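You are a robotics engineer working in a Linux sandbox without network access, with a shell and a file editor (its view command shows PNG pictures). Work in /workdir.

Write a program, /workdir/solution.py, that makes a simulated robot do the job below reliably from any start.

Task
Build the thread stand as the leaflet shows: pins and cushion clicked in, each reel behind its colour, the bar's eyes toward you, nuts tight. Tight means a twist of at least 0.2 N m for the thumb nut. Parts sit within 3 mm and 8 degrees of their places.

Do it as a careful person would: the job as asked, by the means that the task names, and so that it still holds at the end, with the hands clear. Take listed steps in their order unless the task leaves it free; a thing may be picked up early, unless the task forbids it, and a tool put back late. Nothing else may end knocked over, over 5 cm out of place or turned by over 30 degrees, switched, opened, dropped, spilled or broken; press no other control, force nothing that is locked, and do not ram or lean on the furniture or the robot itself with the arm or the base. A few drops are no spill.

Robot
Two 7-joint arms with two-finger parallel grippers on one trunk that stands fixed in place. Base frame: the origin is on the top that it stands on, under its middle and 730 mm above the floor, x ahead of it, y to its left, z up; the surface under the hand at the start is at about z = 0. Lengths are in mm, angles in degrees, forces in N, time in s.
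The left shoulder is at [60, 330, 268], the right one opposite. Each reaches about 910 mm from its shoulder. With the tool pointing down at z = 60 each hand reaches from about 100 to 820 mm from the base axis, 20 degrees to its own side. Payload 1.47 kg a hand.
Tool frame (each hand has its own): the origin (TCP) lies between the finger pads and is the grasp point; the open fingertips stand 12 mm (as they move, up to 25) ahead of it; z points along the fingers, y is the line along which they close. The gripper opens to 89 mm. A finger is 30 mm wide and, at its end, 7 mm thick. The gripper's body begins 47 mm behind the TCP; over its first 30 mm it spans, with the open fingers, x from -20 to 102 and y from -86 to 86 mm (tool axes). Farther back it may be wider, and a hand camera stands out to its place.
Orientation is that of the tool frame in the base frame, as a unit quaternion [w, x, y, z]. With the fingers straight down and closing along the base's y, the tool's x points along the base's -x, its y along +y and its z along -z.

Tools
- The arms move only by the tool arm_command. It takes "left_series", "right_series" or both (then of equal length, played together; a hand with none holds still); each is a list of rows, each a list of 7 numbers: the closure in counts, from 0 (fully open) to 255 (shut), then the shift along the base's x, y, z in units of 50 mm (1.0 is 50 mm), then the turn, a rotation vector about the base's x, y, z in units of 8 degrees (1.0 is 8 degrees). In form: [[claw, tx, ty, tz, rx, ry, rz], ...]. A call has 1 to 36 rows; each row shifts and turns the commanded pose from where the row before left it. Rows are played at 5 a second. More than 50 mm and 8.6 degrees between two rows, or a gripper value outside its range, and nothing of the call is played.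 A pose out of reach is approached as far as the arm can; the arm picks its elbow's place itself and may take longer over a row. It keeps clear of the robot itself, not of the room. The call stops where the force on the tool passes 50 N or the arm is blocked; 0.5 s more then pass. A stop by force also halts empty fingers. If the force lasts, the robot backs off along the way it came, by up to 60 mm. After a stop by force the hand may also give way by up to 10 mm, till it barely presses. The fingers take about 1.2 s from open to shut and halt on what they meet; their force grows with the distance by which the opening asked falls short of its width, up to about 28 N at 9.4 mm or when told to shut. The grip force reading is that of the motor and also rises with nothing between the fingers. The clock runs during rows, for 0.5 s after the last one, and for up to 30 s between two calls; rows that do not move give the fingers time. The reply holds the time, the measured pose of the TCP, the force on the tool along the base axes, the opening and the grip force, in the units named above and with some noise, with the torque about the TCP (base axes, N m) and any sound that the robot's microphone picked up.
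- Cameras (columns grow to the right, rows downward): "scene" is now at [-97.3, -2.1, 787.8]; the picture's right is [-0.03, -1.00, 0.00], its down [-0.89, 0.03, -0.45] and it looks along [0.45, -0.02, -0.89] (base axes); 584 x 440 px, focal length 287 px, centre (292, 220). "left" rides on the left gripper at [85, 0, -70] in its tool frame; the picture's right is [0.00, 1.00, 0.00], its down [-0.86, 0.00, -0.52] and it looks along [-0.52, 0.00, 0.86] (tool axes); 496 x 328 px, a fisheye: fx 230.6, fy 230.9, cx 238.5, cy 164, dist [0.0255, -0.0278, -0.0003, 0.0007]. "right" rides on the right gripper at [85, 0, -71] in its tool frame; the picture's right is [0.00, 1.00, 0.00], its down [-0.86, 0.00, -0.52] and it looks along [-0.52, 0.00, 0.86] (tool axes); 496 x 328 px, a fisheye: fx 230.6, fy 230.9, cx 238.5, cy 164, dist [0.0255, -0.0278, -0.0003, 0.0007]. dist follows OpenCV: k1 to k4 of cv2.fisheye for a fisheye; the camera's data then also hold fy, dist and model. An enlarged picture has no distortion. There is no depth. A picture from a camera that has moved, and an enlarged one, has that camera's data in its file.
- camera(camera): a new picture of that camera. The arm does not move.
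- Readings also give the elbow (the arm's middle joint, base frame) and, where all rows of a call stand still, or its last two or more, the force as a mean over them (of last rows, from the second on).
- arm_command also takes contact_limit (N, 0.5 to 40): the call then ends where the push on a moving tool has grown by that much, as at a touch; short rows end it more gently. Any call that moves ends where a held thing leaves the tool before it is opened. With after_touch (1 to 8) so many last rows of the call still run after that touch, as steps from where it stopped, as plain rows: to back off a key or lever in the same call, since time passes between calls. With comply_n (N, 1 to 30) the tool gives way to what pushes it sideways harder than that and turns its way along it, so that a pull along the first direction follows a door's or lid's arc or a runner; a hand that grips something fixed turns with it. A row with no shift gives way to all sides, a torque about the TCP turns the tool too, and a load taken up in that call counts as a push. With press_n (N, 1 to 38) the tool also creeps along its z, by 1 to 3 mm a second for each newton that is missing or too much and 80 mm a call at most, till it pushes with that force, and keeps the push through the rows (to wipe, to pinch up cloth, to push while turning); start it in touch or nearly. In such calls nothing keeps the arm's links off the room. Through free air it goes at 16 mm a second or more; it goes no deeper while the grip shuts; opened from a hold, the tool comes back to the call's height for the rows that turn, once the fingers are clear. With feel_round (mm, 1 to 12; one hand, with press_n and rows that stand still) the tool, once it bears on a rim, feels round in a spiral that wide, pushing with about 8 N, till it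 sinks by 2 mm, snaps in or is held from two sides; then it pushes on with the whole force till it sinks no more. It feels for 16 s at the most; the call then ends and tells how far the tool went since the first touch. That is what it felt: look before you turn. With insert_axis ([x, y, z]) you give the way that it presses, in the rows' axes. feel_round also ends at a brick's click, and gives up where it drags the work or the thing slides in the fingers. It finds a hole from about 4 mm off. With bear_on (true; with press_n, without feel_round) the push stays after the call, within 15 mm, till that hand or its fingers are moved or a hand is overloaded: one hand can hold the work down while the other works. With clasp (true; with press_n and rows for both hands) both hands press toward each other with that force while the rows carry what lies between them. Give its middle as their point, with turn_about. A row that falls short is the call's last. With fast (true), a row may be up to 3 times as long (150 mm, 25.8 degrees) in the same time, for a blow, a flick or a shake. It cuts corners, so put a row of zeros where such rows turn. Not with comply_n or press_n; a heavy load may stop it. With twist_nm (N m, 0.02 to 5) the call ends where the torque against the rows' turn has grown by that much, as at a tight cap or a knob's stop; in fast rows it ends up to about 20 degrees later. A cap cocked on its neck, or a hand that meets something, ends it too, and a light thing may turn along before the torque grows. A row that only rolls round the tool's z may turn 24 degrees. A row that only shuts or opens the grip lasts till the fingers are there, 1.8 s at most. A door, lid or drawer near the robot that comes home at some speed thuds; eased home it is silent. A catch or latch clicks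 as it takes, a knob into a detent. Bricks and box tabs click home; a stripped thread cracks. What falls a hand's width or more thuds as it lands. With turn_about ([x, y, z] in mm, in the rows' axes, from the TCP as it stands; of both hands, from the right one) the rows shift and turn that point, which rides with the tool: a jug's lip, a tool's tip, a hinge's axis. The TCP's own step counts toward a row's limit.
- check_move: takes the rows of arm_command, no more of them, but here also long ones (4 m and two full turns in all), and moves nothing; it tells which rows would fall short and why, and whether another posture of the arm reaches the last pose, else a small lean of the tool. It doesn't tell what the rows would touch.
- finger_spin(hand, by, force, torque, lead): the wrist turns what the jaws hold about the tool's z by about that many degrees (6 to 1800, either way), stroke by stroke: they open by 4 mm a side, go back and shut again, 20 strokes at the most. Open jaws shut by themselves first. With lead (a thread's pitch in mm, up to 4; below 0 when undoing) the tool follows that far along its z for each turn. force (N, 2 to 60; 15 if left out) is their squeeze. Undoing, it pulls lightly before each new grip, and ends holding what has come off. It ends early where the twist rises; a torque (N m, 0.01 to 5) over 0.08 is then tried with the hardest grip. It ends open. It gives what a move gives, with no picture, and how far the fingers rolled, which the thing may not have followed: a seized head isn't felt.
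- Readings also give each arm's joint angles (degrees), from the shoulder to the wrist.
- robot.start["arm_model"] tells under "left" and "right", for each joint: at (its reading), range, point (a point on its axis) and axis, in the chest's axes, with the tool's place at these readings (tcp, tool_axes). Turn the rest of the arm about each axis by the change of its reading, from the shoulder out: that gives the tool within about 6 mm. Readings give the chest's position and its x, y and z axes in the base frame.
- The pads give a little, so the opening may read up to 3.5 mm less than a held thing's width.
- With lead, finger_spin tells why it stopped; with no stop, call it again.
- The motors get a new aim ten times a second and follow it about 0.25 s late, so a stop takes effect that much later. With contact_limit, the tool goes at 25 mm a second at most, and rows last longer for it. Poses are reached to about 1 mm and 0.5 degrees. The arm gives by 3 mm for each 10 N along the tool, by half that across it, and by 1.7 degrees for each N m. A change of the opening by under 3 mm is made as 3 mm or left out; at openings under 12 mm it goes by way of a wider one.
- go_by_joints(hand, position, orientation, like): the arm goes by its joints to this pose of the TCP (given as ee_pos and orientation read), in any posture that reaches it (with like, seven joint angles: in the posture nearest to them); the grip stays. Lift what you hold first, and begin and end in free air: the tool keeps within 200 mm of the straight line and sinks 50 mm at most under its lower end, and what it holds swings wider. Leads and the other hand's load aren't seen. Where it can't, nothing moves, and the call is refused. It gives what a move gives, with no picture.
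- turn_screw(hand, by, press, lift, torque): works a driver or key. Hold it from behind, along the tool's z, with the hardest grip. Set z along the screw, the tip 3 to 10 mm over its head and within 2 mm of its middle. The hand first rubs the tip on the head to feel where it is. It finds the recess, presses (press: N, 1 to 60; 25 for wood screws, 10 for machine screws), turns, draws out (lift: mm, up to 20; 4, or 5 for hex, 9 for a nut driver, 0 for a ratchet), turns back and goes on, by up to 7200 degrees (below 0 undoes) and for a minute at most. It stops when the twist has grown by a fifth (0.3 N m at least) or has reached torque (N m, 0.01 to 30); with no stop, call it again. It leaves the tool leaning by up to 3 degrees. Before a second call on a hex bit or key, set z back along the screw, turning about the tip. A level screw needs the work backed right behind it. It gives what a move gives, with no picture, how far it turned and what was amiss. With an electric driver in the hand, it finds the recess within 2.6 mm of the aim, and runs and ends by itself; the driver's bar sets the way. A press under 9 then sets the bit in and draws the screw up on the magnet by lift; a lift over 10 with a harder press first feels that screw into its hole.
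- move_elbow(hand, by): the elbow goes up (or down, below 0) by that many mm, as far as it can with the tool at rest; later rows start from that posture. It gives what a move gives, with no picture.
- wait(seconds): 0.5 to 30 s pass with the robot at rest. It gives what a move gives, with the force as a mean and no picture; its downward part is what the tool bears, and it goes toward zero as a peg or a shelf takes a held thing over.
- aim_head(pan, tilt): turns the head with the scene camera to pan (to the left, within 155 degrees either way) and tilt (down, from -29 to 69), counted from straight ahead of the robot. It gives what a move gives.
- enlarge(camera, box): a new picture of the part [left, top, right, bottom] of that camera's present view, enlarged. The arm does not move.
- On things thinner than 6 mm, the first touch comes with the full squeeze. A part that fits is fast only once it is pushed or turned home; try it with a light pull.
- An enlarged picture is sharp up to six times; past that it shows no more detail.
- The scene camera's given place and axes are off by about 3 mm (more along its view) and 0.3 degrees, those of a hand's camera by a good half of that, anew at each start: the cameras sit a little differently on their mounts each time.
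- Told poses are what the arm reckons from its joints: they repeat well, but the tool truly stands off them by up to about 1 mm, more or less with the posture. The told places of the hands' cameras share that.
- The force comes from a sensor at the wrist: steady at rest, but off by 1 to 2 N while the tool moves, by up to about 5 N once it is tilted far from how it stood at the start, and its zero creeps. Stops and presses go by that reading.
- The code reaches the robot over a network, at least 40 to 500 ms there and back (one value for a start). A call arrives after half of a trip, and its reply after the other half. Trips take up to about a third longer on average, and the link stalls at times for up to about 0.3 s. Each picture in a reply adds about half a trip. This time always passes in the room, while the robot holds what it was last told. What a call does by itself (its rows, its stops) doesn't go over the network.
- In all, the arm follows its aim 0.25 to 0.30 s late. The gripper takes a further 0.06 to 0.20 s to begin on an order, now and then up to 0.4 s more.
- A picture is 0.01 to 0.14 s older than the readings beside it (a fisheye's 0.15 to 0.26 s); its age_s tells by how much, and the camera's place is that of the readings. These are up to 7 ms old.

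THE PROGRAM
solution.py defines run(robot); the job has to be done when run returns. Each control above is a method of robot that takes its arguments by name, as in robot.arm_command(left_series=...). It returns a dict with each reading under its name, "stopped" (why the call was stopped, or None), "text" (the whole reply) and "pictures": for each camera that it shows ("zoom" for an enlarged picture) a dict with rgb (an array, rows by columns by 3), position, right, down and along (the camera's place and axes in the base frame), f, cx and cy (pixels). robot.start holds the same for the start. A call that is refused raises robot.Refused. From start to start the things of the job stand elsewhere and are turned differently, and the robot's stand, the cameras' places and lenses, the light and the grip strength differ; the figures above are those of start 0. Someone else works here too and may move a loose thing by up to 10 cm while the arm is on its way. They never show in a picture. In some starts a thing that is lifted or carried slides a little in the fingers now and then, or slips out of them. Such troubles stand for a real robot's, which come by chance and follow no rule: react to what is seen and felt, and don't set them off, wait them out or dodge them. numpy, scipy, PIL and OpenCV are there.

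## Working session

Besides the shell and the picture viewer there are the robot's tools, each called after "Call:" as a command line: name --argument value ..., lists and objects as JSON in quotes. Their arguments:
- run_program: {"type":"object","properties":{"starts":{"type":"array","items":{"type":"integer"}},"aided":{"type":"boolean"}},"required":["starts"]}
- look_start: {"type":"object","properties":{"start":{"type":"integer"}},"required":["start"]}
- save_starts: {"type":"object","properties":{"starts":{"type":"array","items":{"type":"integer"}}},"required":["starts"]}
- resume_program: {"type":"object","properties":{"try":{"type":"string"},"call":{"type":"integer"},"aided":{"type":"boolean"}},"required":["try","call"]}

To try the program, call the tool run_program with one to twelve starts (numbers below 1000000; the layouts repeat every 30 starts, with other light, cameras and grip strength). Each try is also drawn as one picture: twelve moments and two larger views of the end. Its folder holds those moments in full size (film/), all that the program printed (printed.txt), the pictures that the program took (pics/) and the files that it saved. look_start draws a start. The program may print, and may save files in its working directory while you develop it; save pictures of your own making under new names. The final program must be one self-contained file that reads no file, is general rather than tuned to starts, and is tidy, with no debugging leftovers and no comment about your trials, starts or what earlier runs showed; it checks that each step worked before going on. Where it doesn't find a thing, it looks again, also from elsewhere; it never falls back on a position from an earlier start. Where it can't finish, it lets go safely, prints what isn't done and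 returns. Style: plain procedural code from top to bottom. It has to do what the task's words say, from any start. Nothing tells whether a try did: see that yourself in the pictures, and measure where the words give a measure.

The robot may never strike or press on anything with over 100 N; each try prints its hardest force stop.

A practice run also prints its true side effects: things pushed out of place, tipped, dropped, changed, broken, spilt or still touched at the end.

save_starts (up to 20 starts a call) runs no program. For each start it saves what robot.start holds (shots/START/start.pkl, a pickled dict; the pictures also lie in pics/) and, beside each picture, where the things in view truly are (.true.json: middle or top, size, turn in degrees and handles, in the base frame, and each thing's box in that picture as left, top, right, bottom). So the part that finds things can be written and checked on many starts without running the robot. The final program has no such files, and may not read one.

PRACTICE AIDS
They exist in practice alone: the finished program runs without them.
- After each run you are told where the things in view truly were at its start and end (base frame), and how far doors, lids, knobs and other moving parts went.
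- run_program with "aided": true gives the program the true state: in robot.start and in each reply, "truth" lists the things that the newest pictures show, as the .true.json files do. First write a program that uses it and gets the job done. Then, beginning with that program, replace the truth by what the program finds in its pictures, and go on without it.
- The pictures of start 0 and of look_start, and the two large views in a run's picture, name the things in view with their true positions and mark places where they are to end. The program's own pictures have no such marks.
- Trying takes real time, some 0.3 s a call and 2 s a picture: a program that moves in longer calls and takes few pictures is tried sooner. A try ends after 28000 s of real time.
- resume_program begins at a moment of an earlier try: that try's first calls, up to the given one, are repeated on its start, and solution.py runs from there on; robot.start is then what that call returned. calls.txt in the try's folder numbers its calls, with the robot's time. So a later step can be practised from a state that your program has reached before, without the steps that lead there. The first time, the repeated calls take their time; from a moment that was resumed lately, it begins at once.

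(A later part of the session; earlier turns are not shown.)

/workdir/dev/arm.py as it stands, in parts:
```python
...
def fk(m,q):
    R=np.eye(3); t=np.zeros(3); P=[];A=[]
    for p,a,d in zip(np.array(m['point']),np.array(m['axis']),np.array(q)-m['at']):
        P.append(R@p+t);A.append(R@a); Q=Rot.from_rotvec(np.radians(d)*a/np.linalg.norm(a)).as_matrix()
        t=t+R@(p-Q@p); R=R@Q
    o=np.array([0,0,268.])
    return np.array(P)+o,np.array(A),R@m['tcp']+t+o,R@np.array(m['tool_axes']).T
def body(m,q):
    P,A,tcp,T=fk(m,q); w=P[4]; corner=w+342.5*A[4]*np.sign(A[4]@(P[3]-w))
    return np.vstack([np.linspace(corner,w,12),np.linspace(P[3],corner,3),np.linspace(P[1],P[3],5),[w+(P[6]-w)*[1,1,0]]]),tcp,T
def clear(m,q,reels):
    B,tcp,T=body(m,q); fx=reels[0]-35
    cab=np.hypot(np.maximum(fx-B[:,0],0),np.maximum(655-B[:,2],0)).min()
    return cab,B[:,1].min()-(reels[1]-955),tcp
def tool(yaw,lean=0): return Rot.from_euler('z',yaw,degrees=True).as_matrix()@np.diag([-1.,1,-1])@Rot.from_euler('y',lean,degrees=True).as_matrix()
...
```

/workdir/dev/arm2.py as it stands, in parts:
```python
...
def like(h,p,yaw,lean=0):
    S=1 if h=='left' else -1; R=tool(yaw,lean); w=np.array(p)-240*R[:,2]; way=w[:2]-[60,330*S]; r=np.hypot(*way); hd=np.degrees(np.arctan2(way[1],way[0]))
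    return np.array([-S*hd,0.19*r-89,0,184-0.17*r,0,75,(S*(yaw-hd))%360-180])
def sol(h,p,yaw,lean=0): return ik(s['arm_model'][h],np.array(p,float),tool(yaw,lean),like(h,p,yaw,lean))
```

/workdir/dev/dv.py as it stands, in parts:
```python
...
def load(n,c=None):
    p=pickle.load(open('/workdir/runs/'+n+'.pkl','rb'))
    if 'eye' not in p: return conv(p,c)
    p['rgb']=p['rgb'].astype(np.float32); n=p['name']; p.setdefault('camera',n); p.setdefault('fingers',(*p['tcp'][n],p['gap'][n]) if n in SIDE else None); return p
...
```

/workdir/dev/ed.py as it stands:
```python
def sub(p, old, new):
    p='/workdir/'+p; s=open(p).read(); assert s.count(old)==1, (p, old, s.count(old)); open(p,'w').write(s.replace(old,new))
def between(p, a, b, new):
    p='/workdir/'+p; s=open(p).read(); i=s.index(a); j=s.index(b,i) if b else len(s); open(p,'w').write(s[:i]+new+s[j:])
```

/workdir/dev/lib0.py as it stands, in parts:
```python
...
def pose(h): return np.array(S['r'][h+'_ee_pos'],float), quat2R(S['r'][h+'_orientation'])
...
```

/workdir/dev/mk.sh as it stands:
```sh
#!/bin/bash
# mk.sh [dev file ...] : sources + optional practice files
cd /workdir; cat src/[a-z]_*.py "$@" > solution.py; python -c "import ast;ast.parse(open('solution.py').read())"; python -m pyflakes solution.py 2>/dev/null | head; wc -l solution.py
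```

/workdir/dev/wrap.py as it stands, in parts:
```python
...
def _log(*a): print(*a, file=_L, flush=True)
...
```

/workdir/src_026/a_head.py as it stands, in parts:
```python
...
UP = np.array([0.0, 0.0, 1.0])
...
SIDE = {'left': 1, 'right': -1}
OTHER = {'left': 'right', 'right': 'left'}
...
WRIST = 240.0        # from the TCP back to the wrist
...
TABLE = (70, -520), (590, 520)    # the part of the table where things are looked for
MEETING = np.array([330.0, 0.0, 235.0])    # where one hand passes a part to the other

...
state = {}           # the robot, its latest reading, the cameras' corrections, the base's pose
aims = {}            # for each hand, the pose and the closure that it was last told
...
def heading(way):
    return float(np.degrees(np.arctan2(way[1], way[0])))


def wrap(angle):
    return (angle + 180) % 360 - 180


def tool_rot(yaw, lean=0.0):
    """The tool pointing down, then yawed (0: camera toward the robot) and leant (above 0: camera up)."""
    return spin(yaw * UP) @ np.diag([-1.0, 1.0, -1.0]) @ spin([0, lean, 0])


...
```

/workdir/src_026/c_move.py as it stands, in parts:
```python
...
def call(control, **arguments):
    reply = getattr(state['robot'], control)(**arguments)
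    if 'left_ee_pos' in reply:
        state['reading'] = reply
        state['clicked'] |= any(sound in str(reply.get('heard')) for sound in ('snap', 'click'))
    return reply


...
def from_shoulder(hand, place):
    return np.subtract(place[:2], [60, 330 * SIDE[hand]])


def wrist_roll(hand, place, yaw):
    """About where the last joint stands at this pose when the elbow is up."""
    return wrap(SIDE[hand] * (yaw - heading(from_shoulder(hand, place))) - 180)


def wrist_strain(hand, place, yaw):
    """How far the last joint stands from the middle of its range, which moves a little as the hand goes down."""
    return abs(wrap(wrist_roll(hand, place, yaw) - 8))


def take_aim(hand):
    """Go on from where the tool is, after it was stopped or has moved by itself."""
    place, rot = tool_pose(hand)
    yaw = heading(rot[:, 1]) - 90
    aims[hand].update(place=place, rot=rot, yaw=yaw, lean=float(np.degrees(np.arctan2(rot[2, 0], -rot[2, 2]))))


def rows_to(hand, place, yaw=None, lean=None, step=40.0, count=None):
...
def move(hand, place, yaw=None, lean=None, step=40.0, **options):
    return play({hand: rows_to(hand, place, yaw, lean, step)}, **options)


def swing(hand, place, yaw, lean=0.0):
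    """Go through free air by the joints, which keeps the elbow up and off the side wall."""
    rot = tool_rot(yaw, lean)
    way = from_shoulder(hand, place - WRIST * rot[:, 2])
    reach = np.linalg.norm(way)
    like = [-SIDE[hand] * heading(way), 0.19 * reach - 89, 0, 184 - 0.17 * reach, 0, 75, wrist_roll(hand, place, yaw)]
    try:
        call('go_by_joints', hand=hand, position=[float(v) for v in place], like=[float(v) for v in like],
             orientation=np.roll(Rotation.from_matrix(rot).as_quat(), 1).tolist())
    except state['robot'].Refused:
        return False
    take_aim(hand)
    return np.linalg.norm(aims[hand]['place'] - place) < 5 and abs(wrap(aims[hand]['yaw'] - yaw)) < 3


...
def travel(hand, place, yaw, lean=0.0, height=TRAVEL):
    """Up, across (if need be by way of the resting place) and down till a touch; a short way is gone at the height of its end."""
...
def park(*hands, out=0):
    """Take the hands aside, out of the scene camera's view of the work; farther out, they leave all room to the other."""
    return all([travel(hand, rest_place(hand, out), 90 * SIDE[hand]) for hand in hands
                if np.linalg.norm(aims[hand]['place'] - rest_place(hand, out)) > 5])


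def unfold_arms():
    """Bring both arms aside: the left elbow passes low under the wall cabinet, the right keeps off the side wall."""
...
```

```bash
cd /workdir; cat > dev/t65.py <<'E'
exec(open('/workdir/dev/dv.py').read())
R=[];D=[]
for r in sorted(glob.glob('/workdir/runs/02[1-6]_*')):
    f=sorted(glob.glob(r+'/state*.pkl'))
    if not f: continue
    s,a,th,se,_,_=pickle.load(open(f[0],'rb'))
    L=np.array([t['tint'] for t in th if t['kind']=='reel']); S=np.array([x['tint'] for x in se if x['kind']=='reel'])
    if len(L)!=6: print(r,len(L)); continue
    U=np.linalg.norm(L[:,None]-S,axis=2); i,j=linear_sum_assignment(U.T**2); U=U[j]
    own=np.diag(U); oth=(U+9*np.eye(6)).min(1)
    print(r[14:],'own',own,'other',oth); R.append(L[j]); D.append(S)
print(np.mean(R,0).T,np.mean(D,0).T,np.std(np.array(R)-D,0).T,sep='\n')
E
python dev/t65.py | tail -28; cat dev/arm2.py
```

```text
023_start12 own [0.14 0.05 0.1  0.05 0.27 0.08] other [0.54 0.31 0.34 0.56 0.6  0.62]
023_start14 own [0.06 0.07 0.1  0.05 0.11 0.08] other [0.59 0.42 0.29 0.5  0.66 0.6 ]
023_start16 own [0.12 0.11 0.15 0.13 0.15 0.1 ] other [0.66 0.47 0.22 0.45 0.64 0.62]
023_start17 own [0.23 0.02 0.06 0.05 0.21 0.04] other [0.4  0.36 0.36 0.47 0.54 0.51]
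023_start19 own [0.12 0.4  0.49 0.01 0.18 0.21] other [0.66 0.58 0.41 0.51 0.49 0.42]
023_start24 own [0.24 0.25 0.23 0.05 0.08 0.11] other [0.55 0.47 0.32 0.5  0.67 0.57]
023_start28 own [0.23 0.21 0.33 0.08 0.29 0.28] other [0.41 0.52 0.26 0.41 0.32 0.58]
023_start7 own [0.06 0.14 0.12 0.03 0.04 0.14] other [0.51 0.43 0.3  0.43 0.62 0.53]
024_start12 own [0.15 0.06 0.11 0.08 0.18 0.08] other [0.54 0.4  0.3  0.55 0.66 0.61]
024_start19 own [0.12 0.39 0.49 0.02 0.19 0.18] other [0.66 0.57 0.42 0.5  0.47 0.43]
024_start24 own [0.26 0.17 0.3  0.13 0.13 0.14] other [0.52 0.45 0.36 0.55 0.61 0.6 ]
025_start24 own [0.24 0.18 0.31 0.12 0.1  0.14] other [0.54 0.41 0.37 0.54 0.64 0.59]
026_start1 own [0.01 0.11 0.13 0.07 0.13 0.12] other [0.55 0.41 0.29 0.46 0.55 0.54]
026_start13 own [0.05 0.3  0.3  0.05 0.03 0.15] other [0.5  0.51 0.37 0.46 0.54 0.48]
026_start2 own [0.09 0.22 0.23 0.05 0.15 0.14] other [0.52 0.49 0.32 0.43 0.48 0.51]
026_start3 own [0.07 0.23 0.18 0.05 0.07 0.08] other [0.52 0.45 0.22 0.49 0.62 0.49]
026_start5 own [0.12 0.29 0.34 0.05 0.07 0.07] other [0.48 0.51 0.38 0.47 0.5  0.46]
026_start9 own [0.19 0.28 0.25 0.11 0.28 0.06] other [0.82 0.44 0.46 0.59 0.63 0.66]
[[ 0.79  0.52  0.21 -0.42 -0.14  0.11]
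 [ 0.48  0.91  0.97  0.24 -0.48  0.15]]
[[ 0.86  0.43  0.1  -0.43 -0.24  0.03]
 [ 0.46  0.86  0.89  0.26 -0.58  0.06]]
[[0.13 0.09 0.07 0.04 0.06 0.04]
 [0.05 0.18 0.23 0.05 0.07 0.05]]
import sys; sys.path.insert(0,'/workdir/dev')
from arm import *
s,reels=start(7); print(reels)
def like(h,p,yaw,lean=0):
    S=1 if h=='left' else -1; R=tool(yaw,lean); w=np.array(p)-240*R[:,2]; way=w[:2]-[60,330*S]; r=np.hypot(*way); hd=np.degrees(np.arctan2(way[1],way[0]))
    return np.array([-S*hd,0.19*r-89,0,184-0.17*r,0,75,(S*(yaw-hd))%360-180])
def sol(h,p,yaw,lean=0): return ik(s['arm_model'][h],np.array(p,float),tool(yaw,lean),like(h,p,yaw,lean))
```

```bash
cd /workdir; cat > dev/t66.py <<'E'
exec(open('/workdir/dev/arm2.py').read())
def spin(v): return Rot.from_rotvec(v,degrees=True).as_matrix()
def like2(h,p,yaw,lean):
    S=1 if h=='left' else -1; R=tool(yaw,lean); w=np.array(p)-240*R[:,2]; way=w[:2]-[60,330*S]; r=np.hypot(*way); hd=np.degrees(np.arctan2(way[1],way[0]))
    fore=spin([0,0,hd])@spin([0,180-75,0])
    a,b,c=Rot.from_matrix(fore.T@R).as_euler('ZYZ',degrees=True)
    return np.array([-S*hd,0.19*r-89,0,184-0.17*r,-S*a,b,(-S*c+360)%360-180])
def ik3(m,p,R,l):
    def f(q):
        _,_,tcp,T=fk(m,q); return np.r_[tcp-p,Rot.from_matrix(T@R.T).as_rotvec()*200,(q-l)*0.01]
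    return least_squares(f,np.array(l,float)).x
for h,S in (('left',1),('right',-1)):
  m=s['arm_model'][h]
  for p,yaw,lean in (((330,100*S,205),30,0),((330,100*S,205),-100,0),((300,250*S,205),0,-20),((300,250*S,205),90,30),((330,26*S,235),90*S,45),((330,26*S,235),-90*S,-45),((330,65*S,300),-90*S,-45),((330,28*S,235),90*S,90),((330,28*S,235),-90*S,-90),((330,100*S,235),90*S,90),((330,100*S,235),-90*S,-90)):
    p=np.array(p,float); l=like2(h,p,yaw,lean); q=ik3(m,p,tool(yaw,lean),l); c=clear(m,q,reels); q0=sol(h,p,yaw,lean)
    print(h,p,yaw,lean,'old',like(h,p,yaw,lean)[4:],q0,'new',l[4:],q,'cab %.0f ymin %.0f'%(c[0],body(m,q)[0][:,1].min()), 'z',tool(yaw,lean)[:,2]*10)
E
python dev/t66.py | sed -E 's/ +/ /g; s/\.//g'
```

```text
[275 255]
left [330 100 205] 30 0 old [ 0 75 -110] [ 40 -21 -0 142 0 59 -110] new [ -0 75 -110] [ 40 -21 -0 142 0 59 -110] cab 140 ymin 100 z [ 0 0 -10]
left [330 100 205] -100 0 old [ 0 75 120] [ 40 -21 -0 142 0 59 120] new [ 0 75 120] [ 40 -21 -0 142 0 59 120] cab 140 ymin 100 z [ 0 0 -10]
left [300 250 205] 0 -20 old [ 0 75 -153] [ 23 -67 2 172 -7 56 -153] new [ -11 57 -149] [ 26 -67 -1 172 -12 57 -150] cab 240 ymin 250 z [ 3 0 -9]
left [300 250 205] 90 30 old [ 0 75 -99] [ 1 -46 -7 162 27 69 -105] new [ 30 82 -106] [ -9 -46 2 161 33 72 -110] cab 205 ymin 301 z [-0 -5 -9]
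left [330 26 235] 90 45 old [ 0 75 -64] [ 42 -27 -6 153 57 40 -95] new [ 46 61 -82] [ 31 -27 3 152 61 44 -98] cab 172 ymin 132 z [-0 -7 -7]
left [330 26 235] -90 -45 old [ 0 75 116] [ 42 -27 -6 153 57 40 85] new [46 61 98] [ 31 -27 3 152 61 44 82] cab 172 ymin 132 z [ 0 -7 -7]
left [330 65 300] -90 -45 old [ 0 75 109] [ 35 -37 -8 150 45 53 94] new [47 66 93] [ 21 -36 3 149 52 58 89] cab 158 ymin 171 z [ 0 -7 -7]
left [330 28 235] 90 90 old [ 0 75 -77] [ 15 -9 -2 160 102 83 -152] new [ 93 78 -105] [ 13 -9 0 160 102 84 -152] cab 118 ymin 178 z [ -0 -10 -0]
left [330 28 235] -90 -90 old [ 0 75 103] [ 15 -9 -2 160 102 83 28] new [93 78 75] [ 13 -9 0 160 102 84 28] cab 118 ymin 178 z [ 0 -10 -0]
left [330 100 235] 90 90 old [ 0 75 -92] [ 1 -10 -5 161 86 91 -151] new [ 89 92 -105] [ -3 -10 -1 161 86 92 -152] cab 121 ymin 250 z [ -0 -10 -0]
left [330 100 235] -90 -90 old [ 0 75 88] [ 1 -10 -5 161 86 91 29] new [89 92 75] [ -3 -10 -1 161 86 92 28] cab 121 ymin 250 z [ 0 -10 -0]
right [ 330 -100 205] 30 0 old [ 0 75 -170] [ 40 -21 -0 142 -0 59 -170] new [ 0 75 -170] [ 40 -21 -0 142 -0 59 -170] cab 140 ymin -366 z [ 0 0 -10]
right [ 330 -100 205] -100 0 old [ 0 75 -40] [ 40 -21 -0 142 0 59 -40] new [ 0 75 -40] [ 40 -21 -0 142 0 59 -40] cab 140 ymin -366 z [ 0 0 -10]
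right [ 300 -250 205] 0 -20 old [ 0 75 -153] [ 23 -67 2 172 -7 56 -153] new [ -11 57 -149] [ 26 -67 -1 172 -12 57 -150] cab 241 ymin -440 z [ 3 0 -9]
right [ 300 -250 205] 90 30 old [ 0 75 130] [ 34 -28 4 148 -21 80 136] new [-23 95 132] [ 40 -28 -1 148 -23 81 138] cab 161 ymin -389 z [-0 -5 -9]
right [330 -26 235] -90 45 old [ 0 75 -64] [ 42 -27 -6 153 57 40 -95] new [ 46 61 -82] [ 31 -27 3 152 61 44 -98] cab 172 ymin -372 z [-0 7 -7]
right [330 -26 235] 90 -45 old [ 0 75 116] [ 42 -27 -6 153 57 40 85] new [46 61 98] [ 31 -27 3 152 61 44 82] cab 172 ymin -372 z [ 0 7 -7]
right [330 -65 300] 90 -45 old [ 0 75 109] [ 35 -37 -8 150 45 53 94] new [47 66 93] [ 21 -36 3 149 52 58 89] cab 158 ymin -375 z [ 0 7 -7]
right [330 -28 235] -90 90 old [ 0 75 -77] [ 15 -8 -2 160 102 83 -152] new [ 93 78 -105] [ 13 -8 0 160 102 84 -152] cab 118 ymin -330 z [-0 10 -0]
right [330 -28 235] 90 -90 old [ 0 75 103] [ 15 -8 -2 160 102 83 28] new [93 78 75] [ 13 -8 0 160 102 84 28] cab 118 ymin -330 z [ 0 10 -0]
right [ 330 -100 235] -90 90 old [ 0 75 -92] [ 1 -10 -5 161 86 91 -151] new [ 89 92 -105] [ -3 -10 -1 161 86 92 -152] cab 121 ymin -347 z [-0 10 -0]
right [ 330 -100 235] 90 -90 old [ 0 75 88] [ 1 -10 -5 161 86 91 29] new [89 92 75] [ -3 -10 -1 161 86 92 28] cab 121 ymin -347 z [ 0 10 -0]
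```

```bash
cd /workdir; cat dev/ed.py; cat > /tmp/p.py <<'E'
exec(open('/workdir/dev/ed.py').read())
sub('src/c_move.py','''def wrist_roll(hand, place, yaw):
    """About where the last joint stands at this pose when the elbow is up."""
    return wrap(SIDE[hand] * (yaw - heading(from_shoulder(hand, place))) - 180)


def wrist_strain(hand, place, yaw):
    """How far the last joint stands from the middle of its range, which moves a little as the hand goes down."""
    return abs(wrap(wrist_roll(hand, place, yaw) - 8))
''','''def wrist_strain(hand, place, yaw):
    """About how far the last joint stands from the middle of its range at this pose."""
    return abs(wrap(SIDE[hand] * (yaw - heading(from_shoulder(hand, place))) + 172))


def posture(hand, place, rot):
    """About the joint angles of this pose when the elbow is up."""
    way = from_shoulder(hand, place - WRIST * rot[:, 2])
    reach, forearm = np.linalg.norm(way), spin(heading(way) * UP) @ spin([0, 105, 0])
    twist, bend, roll = Rotation.from_matrix(forearm.T @ rot).as_euler('ZYZ', degrees=True)
    return np.array([heading(way), 0.19 * reach - 89, 0, 184 - 0.17 * reach, twist, bend, roll]) * np.resize([-SIDE[hand], 1], 7)
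''')
between('src/c_move.py','''    way = from_shoulder(hand, place - WRIST * rot[:, 2])
    reach = np.linalg.norm(way)
    like''','''             orientation=np.roll''','''    try:
        call('go_by_joints', hand=hand, position=[float(v) for v in place], like=posture(hand, place, rot).tolist(),
''')
sub('src/a_head.py','[330.0, 0.0, 235.0]','[330.0, 0.0, 265.0]')
E
python /tmp/p.py; grep -n "def swing" -A14 src/c_move.py; grep -n wrist_roll src/*
cat > dev/e31.py <<'E'


def _run0(robot):
    state.update(robot=robot, reading=robot.start, clicked=False, spots=[], touched=set())
    for hand in SIDE:
        aims[hand] = {'claw': 0.0}; take_aim(hand)
    unfold_arms()
    for giver, slant, y0 in (('right', 180, 168), ('right', -180, 120), ('left', 180, 0), ('left', -180, -144), ('right', 90, 168), ('left', -90, 20), ('right', 200, -144), ('right', -160, -144)):
        _log('##', giver, slant); taker = OTHER[giver]
        park(taker, out=90)
        swing(giver, np.array([371, 358 * SIDE[giver], 205.]), y0)
        yaw = np.copysign(90, slant) * SIDE[giver]
        giving, taking = tool_rot(yaw, slant / 2), tool_rot(yaw, -slant / 2)
        if travel(giver, MEETING - 29 * giving[:, 2], yaw, slant / 2) and swing(taker, MEETING - 100 * taking[:, 2], yaw, -slant / 2):
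            _log('aim', aims[giver]['yaw'], aims[giver]['lean'], aims[taker]['yaw'], aims[taker]['lean'])
            move(taker, MEETING - 45 * taking[:, 2])
            move(giver, aims[giver]['place'] - 70 * giving[:, 2])
        park(giver, out=90)
        travel(taker, np.array([300, 50 * SIDE[taker], 205.]), 90 * SIDE[taker])
        park(taker)
E
dev/mk.sh dev/wrap.py dev/e31.py
```

```text
def sub(p, old, new):
    p='/workdir/'+p; s=open(p).read(); assert s.count(old)==1, (p, old, s.count(old)); open(p,'w').write(s.replace(old,new))
def between(p, a, b, new):
    p='/workdir/'+p; s=open(p).read(); i=s.index(a); j=s.index(b,i) if b else len(s); open(p,'w').write(s[:i]+new+s[j:])
92:def swing(hand, place, yaw, lean=0.0):
93-    """Go through free air by the joints, which keeps the elbow up and off the side wall."""
94-    rot = tool_rot(yaw, lean)
95-    try:
96-        call('go_by_joints', hand=hand, position=[float(v) for v in place], like=posture(hand, place, rot).tolist(),
97-             orientation=np.roll(Rotation.from_matrix(rot).as_quat(), 1).tolist())
98-    except state['robot'].Refused:
99-        return False
100-    take_aim(hand)
101-    return np.linalg.norm(aims[hand]['place'] - place) < 5 and abs(wrap(aims[hand]['yaw'] - yaw)) < 3
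102-
103-
104-def rise(hand, height):
105-    place = aims[hand]['place']
106-    return place[2] > height - 5 or move(hand, [*place[:2], height])
1348 solution.py
```

Call:
run_program --starts '[3]' --aided true

```text
start 3: the program ran to its end; ended at 302 s after 77 calls; force stops 2, the hardest at 50 N; side effects: pressed on wally- with the arm or base; picture: runs/027_start3/film.png
truly, at the start (base frame, mm): thread stand base middle [353.0, 80.0, 64.0], turned -11.0 degrees; cotton reel middle [367.0, 277.0, 30.0], turned 2.0 degrees; cotton reel middle [305.0, 339.0, 30.0], turned 2.0 degrees; cotton reel middle [427.0, 278.0, 30.0], turned 2.0 degrees; cotton reel middle [307.0, 275.0, 30.0], turned 2.0 degrees; cotton reel middle [425.0, 342.0, 30.0], turned 2.0 degrees; cotton reel middle [365.0, 340.0, 30.0], turned 2.0 degrees; thimble middle [383.0, -320.0, 11.0], turned 65.0 degrees; guide bar middle [405.0, -170.0, 20.0], turned 0.0 degrees; reel pin middle [300.0, -215.0, 45.0], turned 0.0 degrees; reel pin middle [300.0, -260.0, 45.0], turned 0.0 degrees; reel pin middle [335.0, -215.0, 45.0], turned 0.0 degrees; reel pin middle [335.0, -260.0, 45.0], turned 0.0 degrees; reel pin middle [370.0, -215.0, 45.0], turned 0.0 degrees; reel pin middle [370.0, -260.0, 45.0], turned 0.0 degrees; pin cushion middle [419.0, -238.0, 30.0], turned 0.0 degrees
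truly, at the end (base frame, mm): thread stand base middle [353.0, 80.0, 64.0], turned -12.0 degrees; cotton reel middle [367.0, 277.0, 30.0], turned 2.0 degrees; cotton reel middle [305.0, 339.0, 30.0], turned 2.0 degrees; cotton reel middle [427.0, 278.0, 30.0], turned 2.0 degrees; cotton reel middle [307.0, 275.0, 30.0], turned 2.0 degrees; cotton reel middle [425.0, 342.0, 30.0], turned 2.0 degrees; cotton reel middle [365.0, 340.0, 30.0], turned 2.0 degrees; thimble middle [383.0, -320.0, 11.0], turned 65.0 degrees; guide bar middle [405.0, -170.0, 20.0], turned 0.0 degrees; reel pin middle [300.0, -215.0, 45.0], turned 0.0 degrees; reel pin middle [300.0, -260.0, 45.0], turned 0.0 degrees; reel pin middle [335.0, -215.0, 45.0], turned 0.0 degrees; reel pin middle [335.0, -260.0, 45.0], turned 0.0 degrees; reel pin middle [370.0, -215.0, 45.0], turned 0.0 degrees; reel pin middle [370.0, -260.0, 45.0], turned 0.0 degrees; pin cushion middle [419.0, -238.0, 30.0], turned 0.0 degrees
```

```bash
cd /workdir; grep -E "##|aim|REF|_run0| arm |go_" runs/027_start3/log.txt | sed -E 's/ d\[[^]]*\]//; s/ F\[[^]]*\]//; s/ +/ /g; s/ g88.[0-9]//; s/^ ?[0-9]+ [0-9.]+ //' | grep -v "park" | cut -c1-200
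```

```text
arm unfold_arms | l [368.2 132.7 239.8] y0 J3 -24 J7 -138 E[ 45 400 557] 
arm unfold_arms | l [329.7 365.3 230. ] y0 J3 -37 J7 -158 E[-79 487 479] 
go_ unfold_arms | l [330.2 364.9 230.1] y90 J3 131 J7 -43 E[ 17 614 345] 
go_ unfold_arms | r [ 382. -245.7 222.9] y-84 J3 118 J7 -37 E[ 140 -583 403] stopped (right hand): the arm was blocked (forearm on something outside) ['the right forearm leant on something, up to 224 
## right 180
go_ | r [ 371.5 -357.7 204.6] y168 J3 50 J7 -59 E[198 -72 216] ['the right forearm leant on something, up to 11 N']
go_ travel | r [329.8 -29. 265. ] y-90 J3 94 J7 106 E[ 225 -577 257] 
go_ | l [329.9 100. 264.5] y-90 J3 2 J7 35 E[ 29 324 564] 
aim -90.11459140623779 89.88540859376221 -90.0 -90.0
arm | l [329.9 45. 265.3] y-90 J3 9 J7 35 E[ 29 322 564] 
arm | r [330.3 -35.8 264.5] y-90 J3 94 J7 106 E[ 220 -581 256] stopped in row 2 (right hand): the arm was blocked (upper arm on something outside) ['the right upper arm leant on something, up to 136 N
go_ travel | l [299.6 49.1 204.7] y90 J3 -60 J7 16 E[334 441 303] 
## right -180
go_ | r [ 371. -358.5 205.7] y120 J3 56 J7 11 E[ 51 -77 425] 
go_ travel | r [329.8 -29. 264.4] y90 J3 -56 J7 32 E[ 69 -447 542] 
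go_ | l [330.3 99.1 265.3] y90 J3 92 J7 99 E[170 606 252] 
aim 90.0 -90.0 -269.8854083645796 89.99988540844097
arm | l [329.8 45.3 265.1] y90 J3 96 J7 112 E[212 585 246] 
arm | r [329.7 -98.9 264.9] y90 J3 -60 J7 39 E[ 25 -477 524] 
go_ travel | l [300. 50.2 205. ] y90 J3 -60 J7 16 E[334 442 304] 
## left 180
go_ | l [371. 357.5 205.1] y0 J3 57 J7 120 E[111 45 337] ['the right forearm leant on something, up to 55 N']
go_ travel | l [502.1 56.6 173.7] y64 J3 87 J7 106 E[202 481 481] stopped (left hand): the force on the tool passed its limit at 50 N (the readings are from after the stop) ['the right forearm leant o
go_ travel | l [329.9 365.2 229.7] y90 J3 131 J7 -43 E[ 16 614 346] ['the right forearm leant on something, up to 5 N']
go_ travel | l [329.7 28.8 265.1] y90 J3 94 J7 108 E[225 577 255] 
go_ | r [ 330. -100.3 264.8] y90 J3 2 J7 35 E[ 28 -325 564] 
aim 90.0 90.0 -269.88540859376224 -89.88540859376221
arm | r [329.8 -44.6 264.8] y90 J3 9 J7 35 E[ 29 -322 564] 
arm | l [329.9 99.1 264.6] y90 J3 96 J7 111 E[170 604 230] 
go_ travel | r [299.9 -49.6 205.2] y-90 J3 120 J7 15 E[ 332 -443 309] 
## left -180
go_ | l [370.7 358.2 205. ] y-144 J3 56 J7 -12 E[ 49 80 429] 
go_ travel | l [329.7 29.1 264.4] y-90 J3 -56 J7 32 E[ 67 447 542] 
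go_ | r [ 300.3 -203.3 253.9] y-115 J3 122 J7 -25 E[ 58 -547 472] stopped (right hand): the arm was blocked (forearm on something outside) ['the right forearm leant on something, up to 103 N']
go_ travel | r [300.1 -49.8 204.7] y-90 J3 120 J7 15 E[ 332 -444 308] 
## right 90
go_ | r [ 370.6 -358.3 205. ] y168 J3 50 J7 -60 E[199 -72 218] 
go_ travel | r [ 322.6 -268.2 369.3] y146 J3 43 J7 1 E[-23 -75 398] stopped (right hand): the force on the tool passed its limit at 50 N (the readings are from after the stop) ['the right wrist leant 
go_ travel | r [ 299.1 -348.1 191.5] y-100 J3 117 J7 -38 E[ 74 -556 461] stopped (right hand): the arm was blocked (forearm on something outside) ['the right forearm leant on something, up to 418 N']
arm rise<travel | r [ 301.4 -348.5 195.4] y-101 J3 122 J7 -39 E[ 56 -545 474] stopped in row 3 (right hand): the arm was blocked (forearm on something outside) ['the right forearm leant on something, 
go_ travel | l [299.2 49.7 204.8] y90 J3 -60 J7 16 E[334 441 303] 
## left -90
arm rise<travel | r [ 302.4 -348. 201. ] y-100 J3 128 J7 -36 E[ 31 -554 462] stopped in row 3 (right hand): the arm was blocked (forearm on something outside) ['the right forearm leant on something, u
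go_ | l [371.3 357.7 205.2] y20 J3 57 J7 142 E[100 48 353] ['the right forearm leant on something, up to 6 N']
go_ travel | l [330. 20.5 285.7] y-90 J3 -60 J7 -2 E[264 475 429] ['the right forearm leant on something, up to 24 N']
go_ | r [ 342.9 -101.5 338.1] y-96 J3 -40 J7 -30 E[ 56 -564 452] stopped (right hand): the arm was blocked ['the right forearm leant on something, up to 60 N']
go_ travel | r [300. -50.1 205.3] y-90 J3 120 J7 15 E[ 332 -443 308] 
## right 200
go_ | r [ 376.9 -423.4 342.6] y-154 J3 -31 J7 9 E[ -38 -549 445] stopped (right hand): the arm was blocked (forearm on something outside) ['the right forearm leant on something, up to 399 N']
REFUSED go_by_joints travel it found no way there; nothing moved
go_ travel | r [ 376.1 -421.7 337.2] y-149 J3 -32 J7 3 E[ -43 -544 448] stopped (right hand): the arm was blocked (forearm on something outside) ['the right forearm leant on something, up to 79 N']
go_ travel | l [299.6 49.6 204.8] y90 J3 -60 J7 16 E[334 440 304] ['the right forearm leant on something, up to 13 N']
## right -160
go_ | r [ 363.7 -417.7 296.8] y-128 J3 -37 J7 -18 E[ -48 -551 436] stopped (right hand): the arm was blocked (forearm on something outside) ['the right forearm leant on something, up to 147 N']
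go_ travel | r [ 362.1 -405.4 293.6] y-127 J3 -37 J7 -19 E[ -52 -547 438] stopped (right hand): the arm was blocked (forearm on something outside) ['the right forearm leant on something, up to 132 N']
go_ travel | r [ 359.2 -401.8 288.5] y-124 J3 -38 J7 -22 E[ -50 -549 437] stopped (right hand): the arm was blocked (forearm on something outside) ['the right forearm leant on something, up to 135 N']
go_ travel | l [299.8 50. 204.5] y90 J3 -60 J7 16 E[334 441 303] 
```

```bash
cd /workdir; cat > /tmp/p.py <<'E'
exec(open('/workdir/dev/ed.py').read())
sub('src/c_move.py',"forearm.T @ rot).as_euler","forearm.T @ rot @ spin(180 * UP)).as_euler")
E
python /tmp/p.py; cat > dev/t67.py <<'E'
exec(open('/workdir/dev/dv.py').read())
_posture,_tool=posture,tool_rot
ns={}; exec(open('/workdir/dev/arm2.py').read(),ns)
rng=np.random.default_rng(0); worst=0
for k in range(300):
    h=('left','right')[k%2]; p=np.array([rng.uniform(150,500),rng.uniform(-400,400),205]); y=rng.uniform(-180,180)
    worst=max(worst,np.abs(wrap(posture(h,p,tool_rot(y))-ns['like'](h,p,y))).max())
print('worst difference from the old like',worst)
for h,S in SIDE.items():
  for yaw,lean,d in ((90*S,90,29),(-90*S,-90,29),(90*S,90,100),(-90*S,-90,100),(90*S,45,29),(-90*S,-45,100)):
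    R=tool_rot(yaw,lean); p=MEETING-d*R[:,2]; l=posture(h,p,R); q=ns['ik'](ns['s']['arm_model'][h],p,R,l)
    print(h,yaw,lean,l,q,ns['clear'](ns['s']['arm_model'][h],q,ns['reels'])[0].round())
E
python dev/t67.py | sed -E 's/ +/ /g'
```

```text
[275. 255.]
worst difference from the old like 5.684341886080802e-14
left 90 90 [ 13. -36. -0. 137. 93. 78. -105.] [ 13. -15. 0. 160. 101. 82. -146.] 145.0
left -90 -90 [ 13. -36. -0. 137. 93. 78. 75.] [ 13. -15. 0. 160. 101. 82. 34.] 145.0
left 90 90 [ -2. -38. -0. 138. 89. 92. -105.] [ -3. -16. -1. 162. 86. 92. -145.] 150.0
left -90 -90 [ -2. -38. -0. 138. 89. 92. 75.] [ -3. -16. -1. 162. 86. 92. 35.] 150.0
left 90 45 [ 27. -31. -0. 132. 46. 60. -81.] [ 30. -31. 3. 148. 55. 49. -89.] 160.0
left -90 -45 [ 18. -35. -0. 136. 47. 67. 92.] [ 19. -38. 3. 145. 49. 64. 93.] 136.0
right -90 90 [ 13. -36. 0. 137. 93. 78. -105.] [ 13. -15. 0. 160. 101. 82. -146.] 145.0
right 90 -90 [ 13. -36. 0. 137. 93. 78. 75.] [ 13. -15. 0. 160. 101. 82. 34.] 145.0
right -90 90 [ -2. -38. 0. 138. 89. 92. -105.] [ -3. -16. -1. 161. 86. 92. -145.] 150.0
right 90 -90 [ -2. -38. 0. 138. 89. 92. 75.] [ -3. -16. -1. 161. 86. 92. 35.] 150.0
right -90 45 [ 27. -31. 0. 132. 46. 60. -81.] [ 30. -31. 3. 148. 54. 49. -89.] 160.0
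right 90 -45 [ 18. -35. 0. 136. 47. 67. 92.] [ 19. -38. 3. 145. 49. 64. 93.] 136.0
```

```bash
cd /workdir; dev/mk.sh dev/wrap.py dev/e31.py
```

```text
1348 solution.py
```

Call:
run_program --starts '[3]'

```text
start 3: the program ran to its end; ended at 186 s after 70 calls; force stops 0; side effects: none; picture: runs/028_start3/film.png
truly, at the start (base frame, mm): thread stand base middle [353.0, 80.0, 64.0], turned -11.0 degrees; cotton reel middle [367.0, 277.0, 30.0], turned 2.0 degrees; cotton reel middle [305.0, 339.0, 30.0], turned 2.0 degrees; cotton reel middle [427.0, 278.0, 30.0], turned 2.0 degrees; cotton reel middle [307.0, 275.0, 30.0], turned 2.0 degrees; cotton reel middle [425.0, 342.0, 30.0], turned 2.0 degrees; cotton reel middle [365.0, 340.0, 30.0], turned 2.0 degrees; thimble middle [383.0, -320.0, 11.0], turned 65.0 degrees; guide bar middle [405.0, -170.0, 20.0], turned 0.0 degrees; reel pin middle [300.0, -215.0, 45.0], turned 0.0 degrees; reel pin middle [300.0, -260.0, 45.0], turned 0.0 degrees; reel pin middle [335.0, -215.0, 45.0], turned 0.0 degrees; reel pin middle [335.0, -260.0, 45.0], turned 0.0 degrees; reel pin middle [370.0, -215.0, 45.0], turned 0.0 degrees; reel pin middle [370.0, -260.0, 45.0], turned 0.0 degrees; pin cushion middle [419.0, -238.0, 30.0], turned 0.0 degrees
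truly, at the end (base frame, mm): thread stand base middle [353.0, 80.0, 64.0], turned -11.0 degrees; cotton reel middle [367.0, 277.0, 30.0], turned 2.0 degrees; cotton reel middle [305.0, 339.0, 30.0], turned 2.0 degrees; cotton reel middle [427.0, 278.0, 30.0], turned 2.0 degrees; cotton reel middle [307.0, 275.0, 30.0], turned 2.0 degrees; cotton reel middle [425.0, 342.0, 30.0], turned 2.0 degrees; cotton reel middle [365.0, 340.0, 30.0], turned 2.0 degrees; thimble middle [383.0, -320.0, 11.0], turned 65.0 degrees; guide bar middle [405.0, -170.0, 20.0], turned 0.0 degrees; reel pin middle [300.0, -215.0, 45.0], turned 0.0 degrees; reel pin middle [300.0, -260.0, 45.0], turned 0.0 degrees; reel pin middle [335.0, -215.0, 45.0], turned 0.0 degrees; reel pin middle [335.0, -260.0, 45.0], turned 0.0 degrees; reel pin middle [370.0, -215.0, 45.0], turned 0.0 degrees; reel pin middle [370.0, -260.0, 45.0], turned 0.0 degrees; pin cushion middle [419.0, -238.0, 30.0], turned 0.0 degrees
```

```bash
cd /workdir; grep -E "##|REF|_run0| arm |go_" runs/028_start3/log.txt | sed -E 's/ d\[[^]]*\]//; s/ F\[[^]]*\]//; s/ +/ /g; s/ g88.[0-9]//; s/^ ?[0-9]+ [0-9.]+ //' | grep -vE "park.*[0-9]\] $|unfold|371|370" | cut -c1-160
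```

```text
## right 180
go_ travel | r [329.8 -28.9 265. ] y-90 J3 27 J7 -144 E[ 25 -296 562] 
go_ | l [329.7 100.2 264.7] y-90 J3 -32 J7 36 E[ 25 380 559] 
arm | r [329.5 -99.1 265.1] y-90 J3 18 J7 -145 E[ 29 -300 563] 
go_ travel | l [299.8 49.9 204.4] y90 J3 2 J7 -41 E[ 31 360 563] 
## right -180
go_ travel | r [330.1 -28.9 264.7] y90 J3 23 J7 36 E[ 27 -303 563] 
go_ | l [329.6 99.8 264.8] y90 J3 -26 J7 -145 E[ 26 369 561] 
arm | l [330.4 45.1 265.2] y90 J3 -19 J7 -146 E[ 38 362 563] 
arm | r [329.8 -98.8 264.6] y90 J3 14 J7 35 E[ 28 -307 563] 
go_ travel | l [299.8 49.6 205.6] y90 J3 0 J7 -40 E[ 34 360 563] 
## left 180
go_ travel | l [330. 28.3 265.2] y90 J3 28 J7 -145 E[ 26 296 562] 
go_ | r [ 330.3 -100.5 264.2] y90 J3 -33 J7 36 E[ 26 -382 559] 
arm | r [329.2 -44.5 265.5] y90 J3 -25 J7 34 E[ 37 -374 562] 
arm | l [329.6 99.2 265. ] y90 J3 18 J7 -146 E[ 31 300 563] 
## left -180
go_ travel | l [329.7 28.6 265.3] y-90 J3 23 J7 35 E[ 27 304 563] 
arm | r [329.5 -45.2 265.3] y-90 J3 -19 J7 -146 E[ 36 -363 563] 
arm | l [329.9 98.7 264.8] y-90 J3 13 J7 34 E[ 30 308 563] 
## right 90
go_ travel | r [330.1 -19.9 285.9] y-90 J3 12 J7 -92 E[ -45 -357 545] 
go_ | l [329.5 70.2 335.7] y-90 J3 7 J7 90 E[-80 357 529] 
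arm | l [329.8 32.7 296.6] y-90 J3 12 J7 88 E[-57 352 541] 
arm | r [330. -70.2 334.5] y-90 J3 4 J7 -88 E[ -75 -366 531] 
go_ travel | l [299.9 50. 204.8] y90 J3 0 J7 -41 E[ 34 359 563] 
## left -90
go_ travel | l [329.9 20.5 285.5] y-90 J3 11 J7 88 E[-45 358 545] 
go_ | r [330. -70.3 335.1] y-90 J3 2 J7 -87 E[ -72 -375 531] 
arm | r [329.6 -32.7 297. ] y-90 J3 7 J7 -90 E[ -50 -369 542] 
arm | l [330. 70.1 334.8] y-90 J3 5 J7 91 E[-76 366 530] 
## right 200
go_ travel | r [330.2 -28.7 259.3] y-90 J3 29 J7 -155 E[ 87 -312 564] 
REFUSED go_by_joints it found no way there; nothing moved
go_ travel | l [299.8 49.3 204.5] y90 J3 0 J7 -40 E[ 34 360 563] 
## right -160
go_ travel | r [329.8 -28.2 269.8] y90 J3 24 J7 46 E[ -18 -297 553] 
go_ | l [330.3 98.2 282.4] y90 J3 -16 J7 -131 E[-29 374 548] 
arm | l [328.9 44.3 272.6] y90 J3 -9 J7 -134 E[ -8 369 555] 
arm | r [329.8 -97. 282. ] y90 J3 13 J7 47 E[ -28 -295 550] 
go_ travel | l [300.1 49.8 205.1] y90 J3 -0 J7 -41 E[ 34 361 563] 
```

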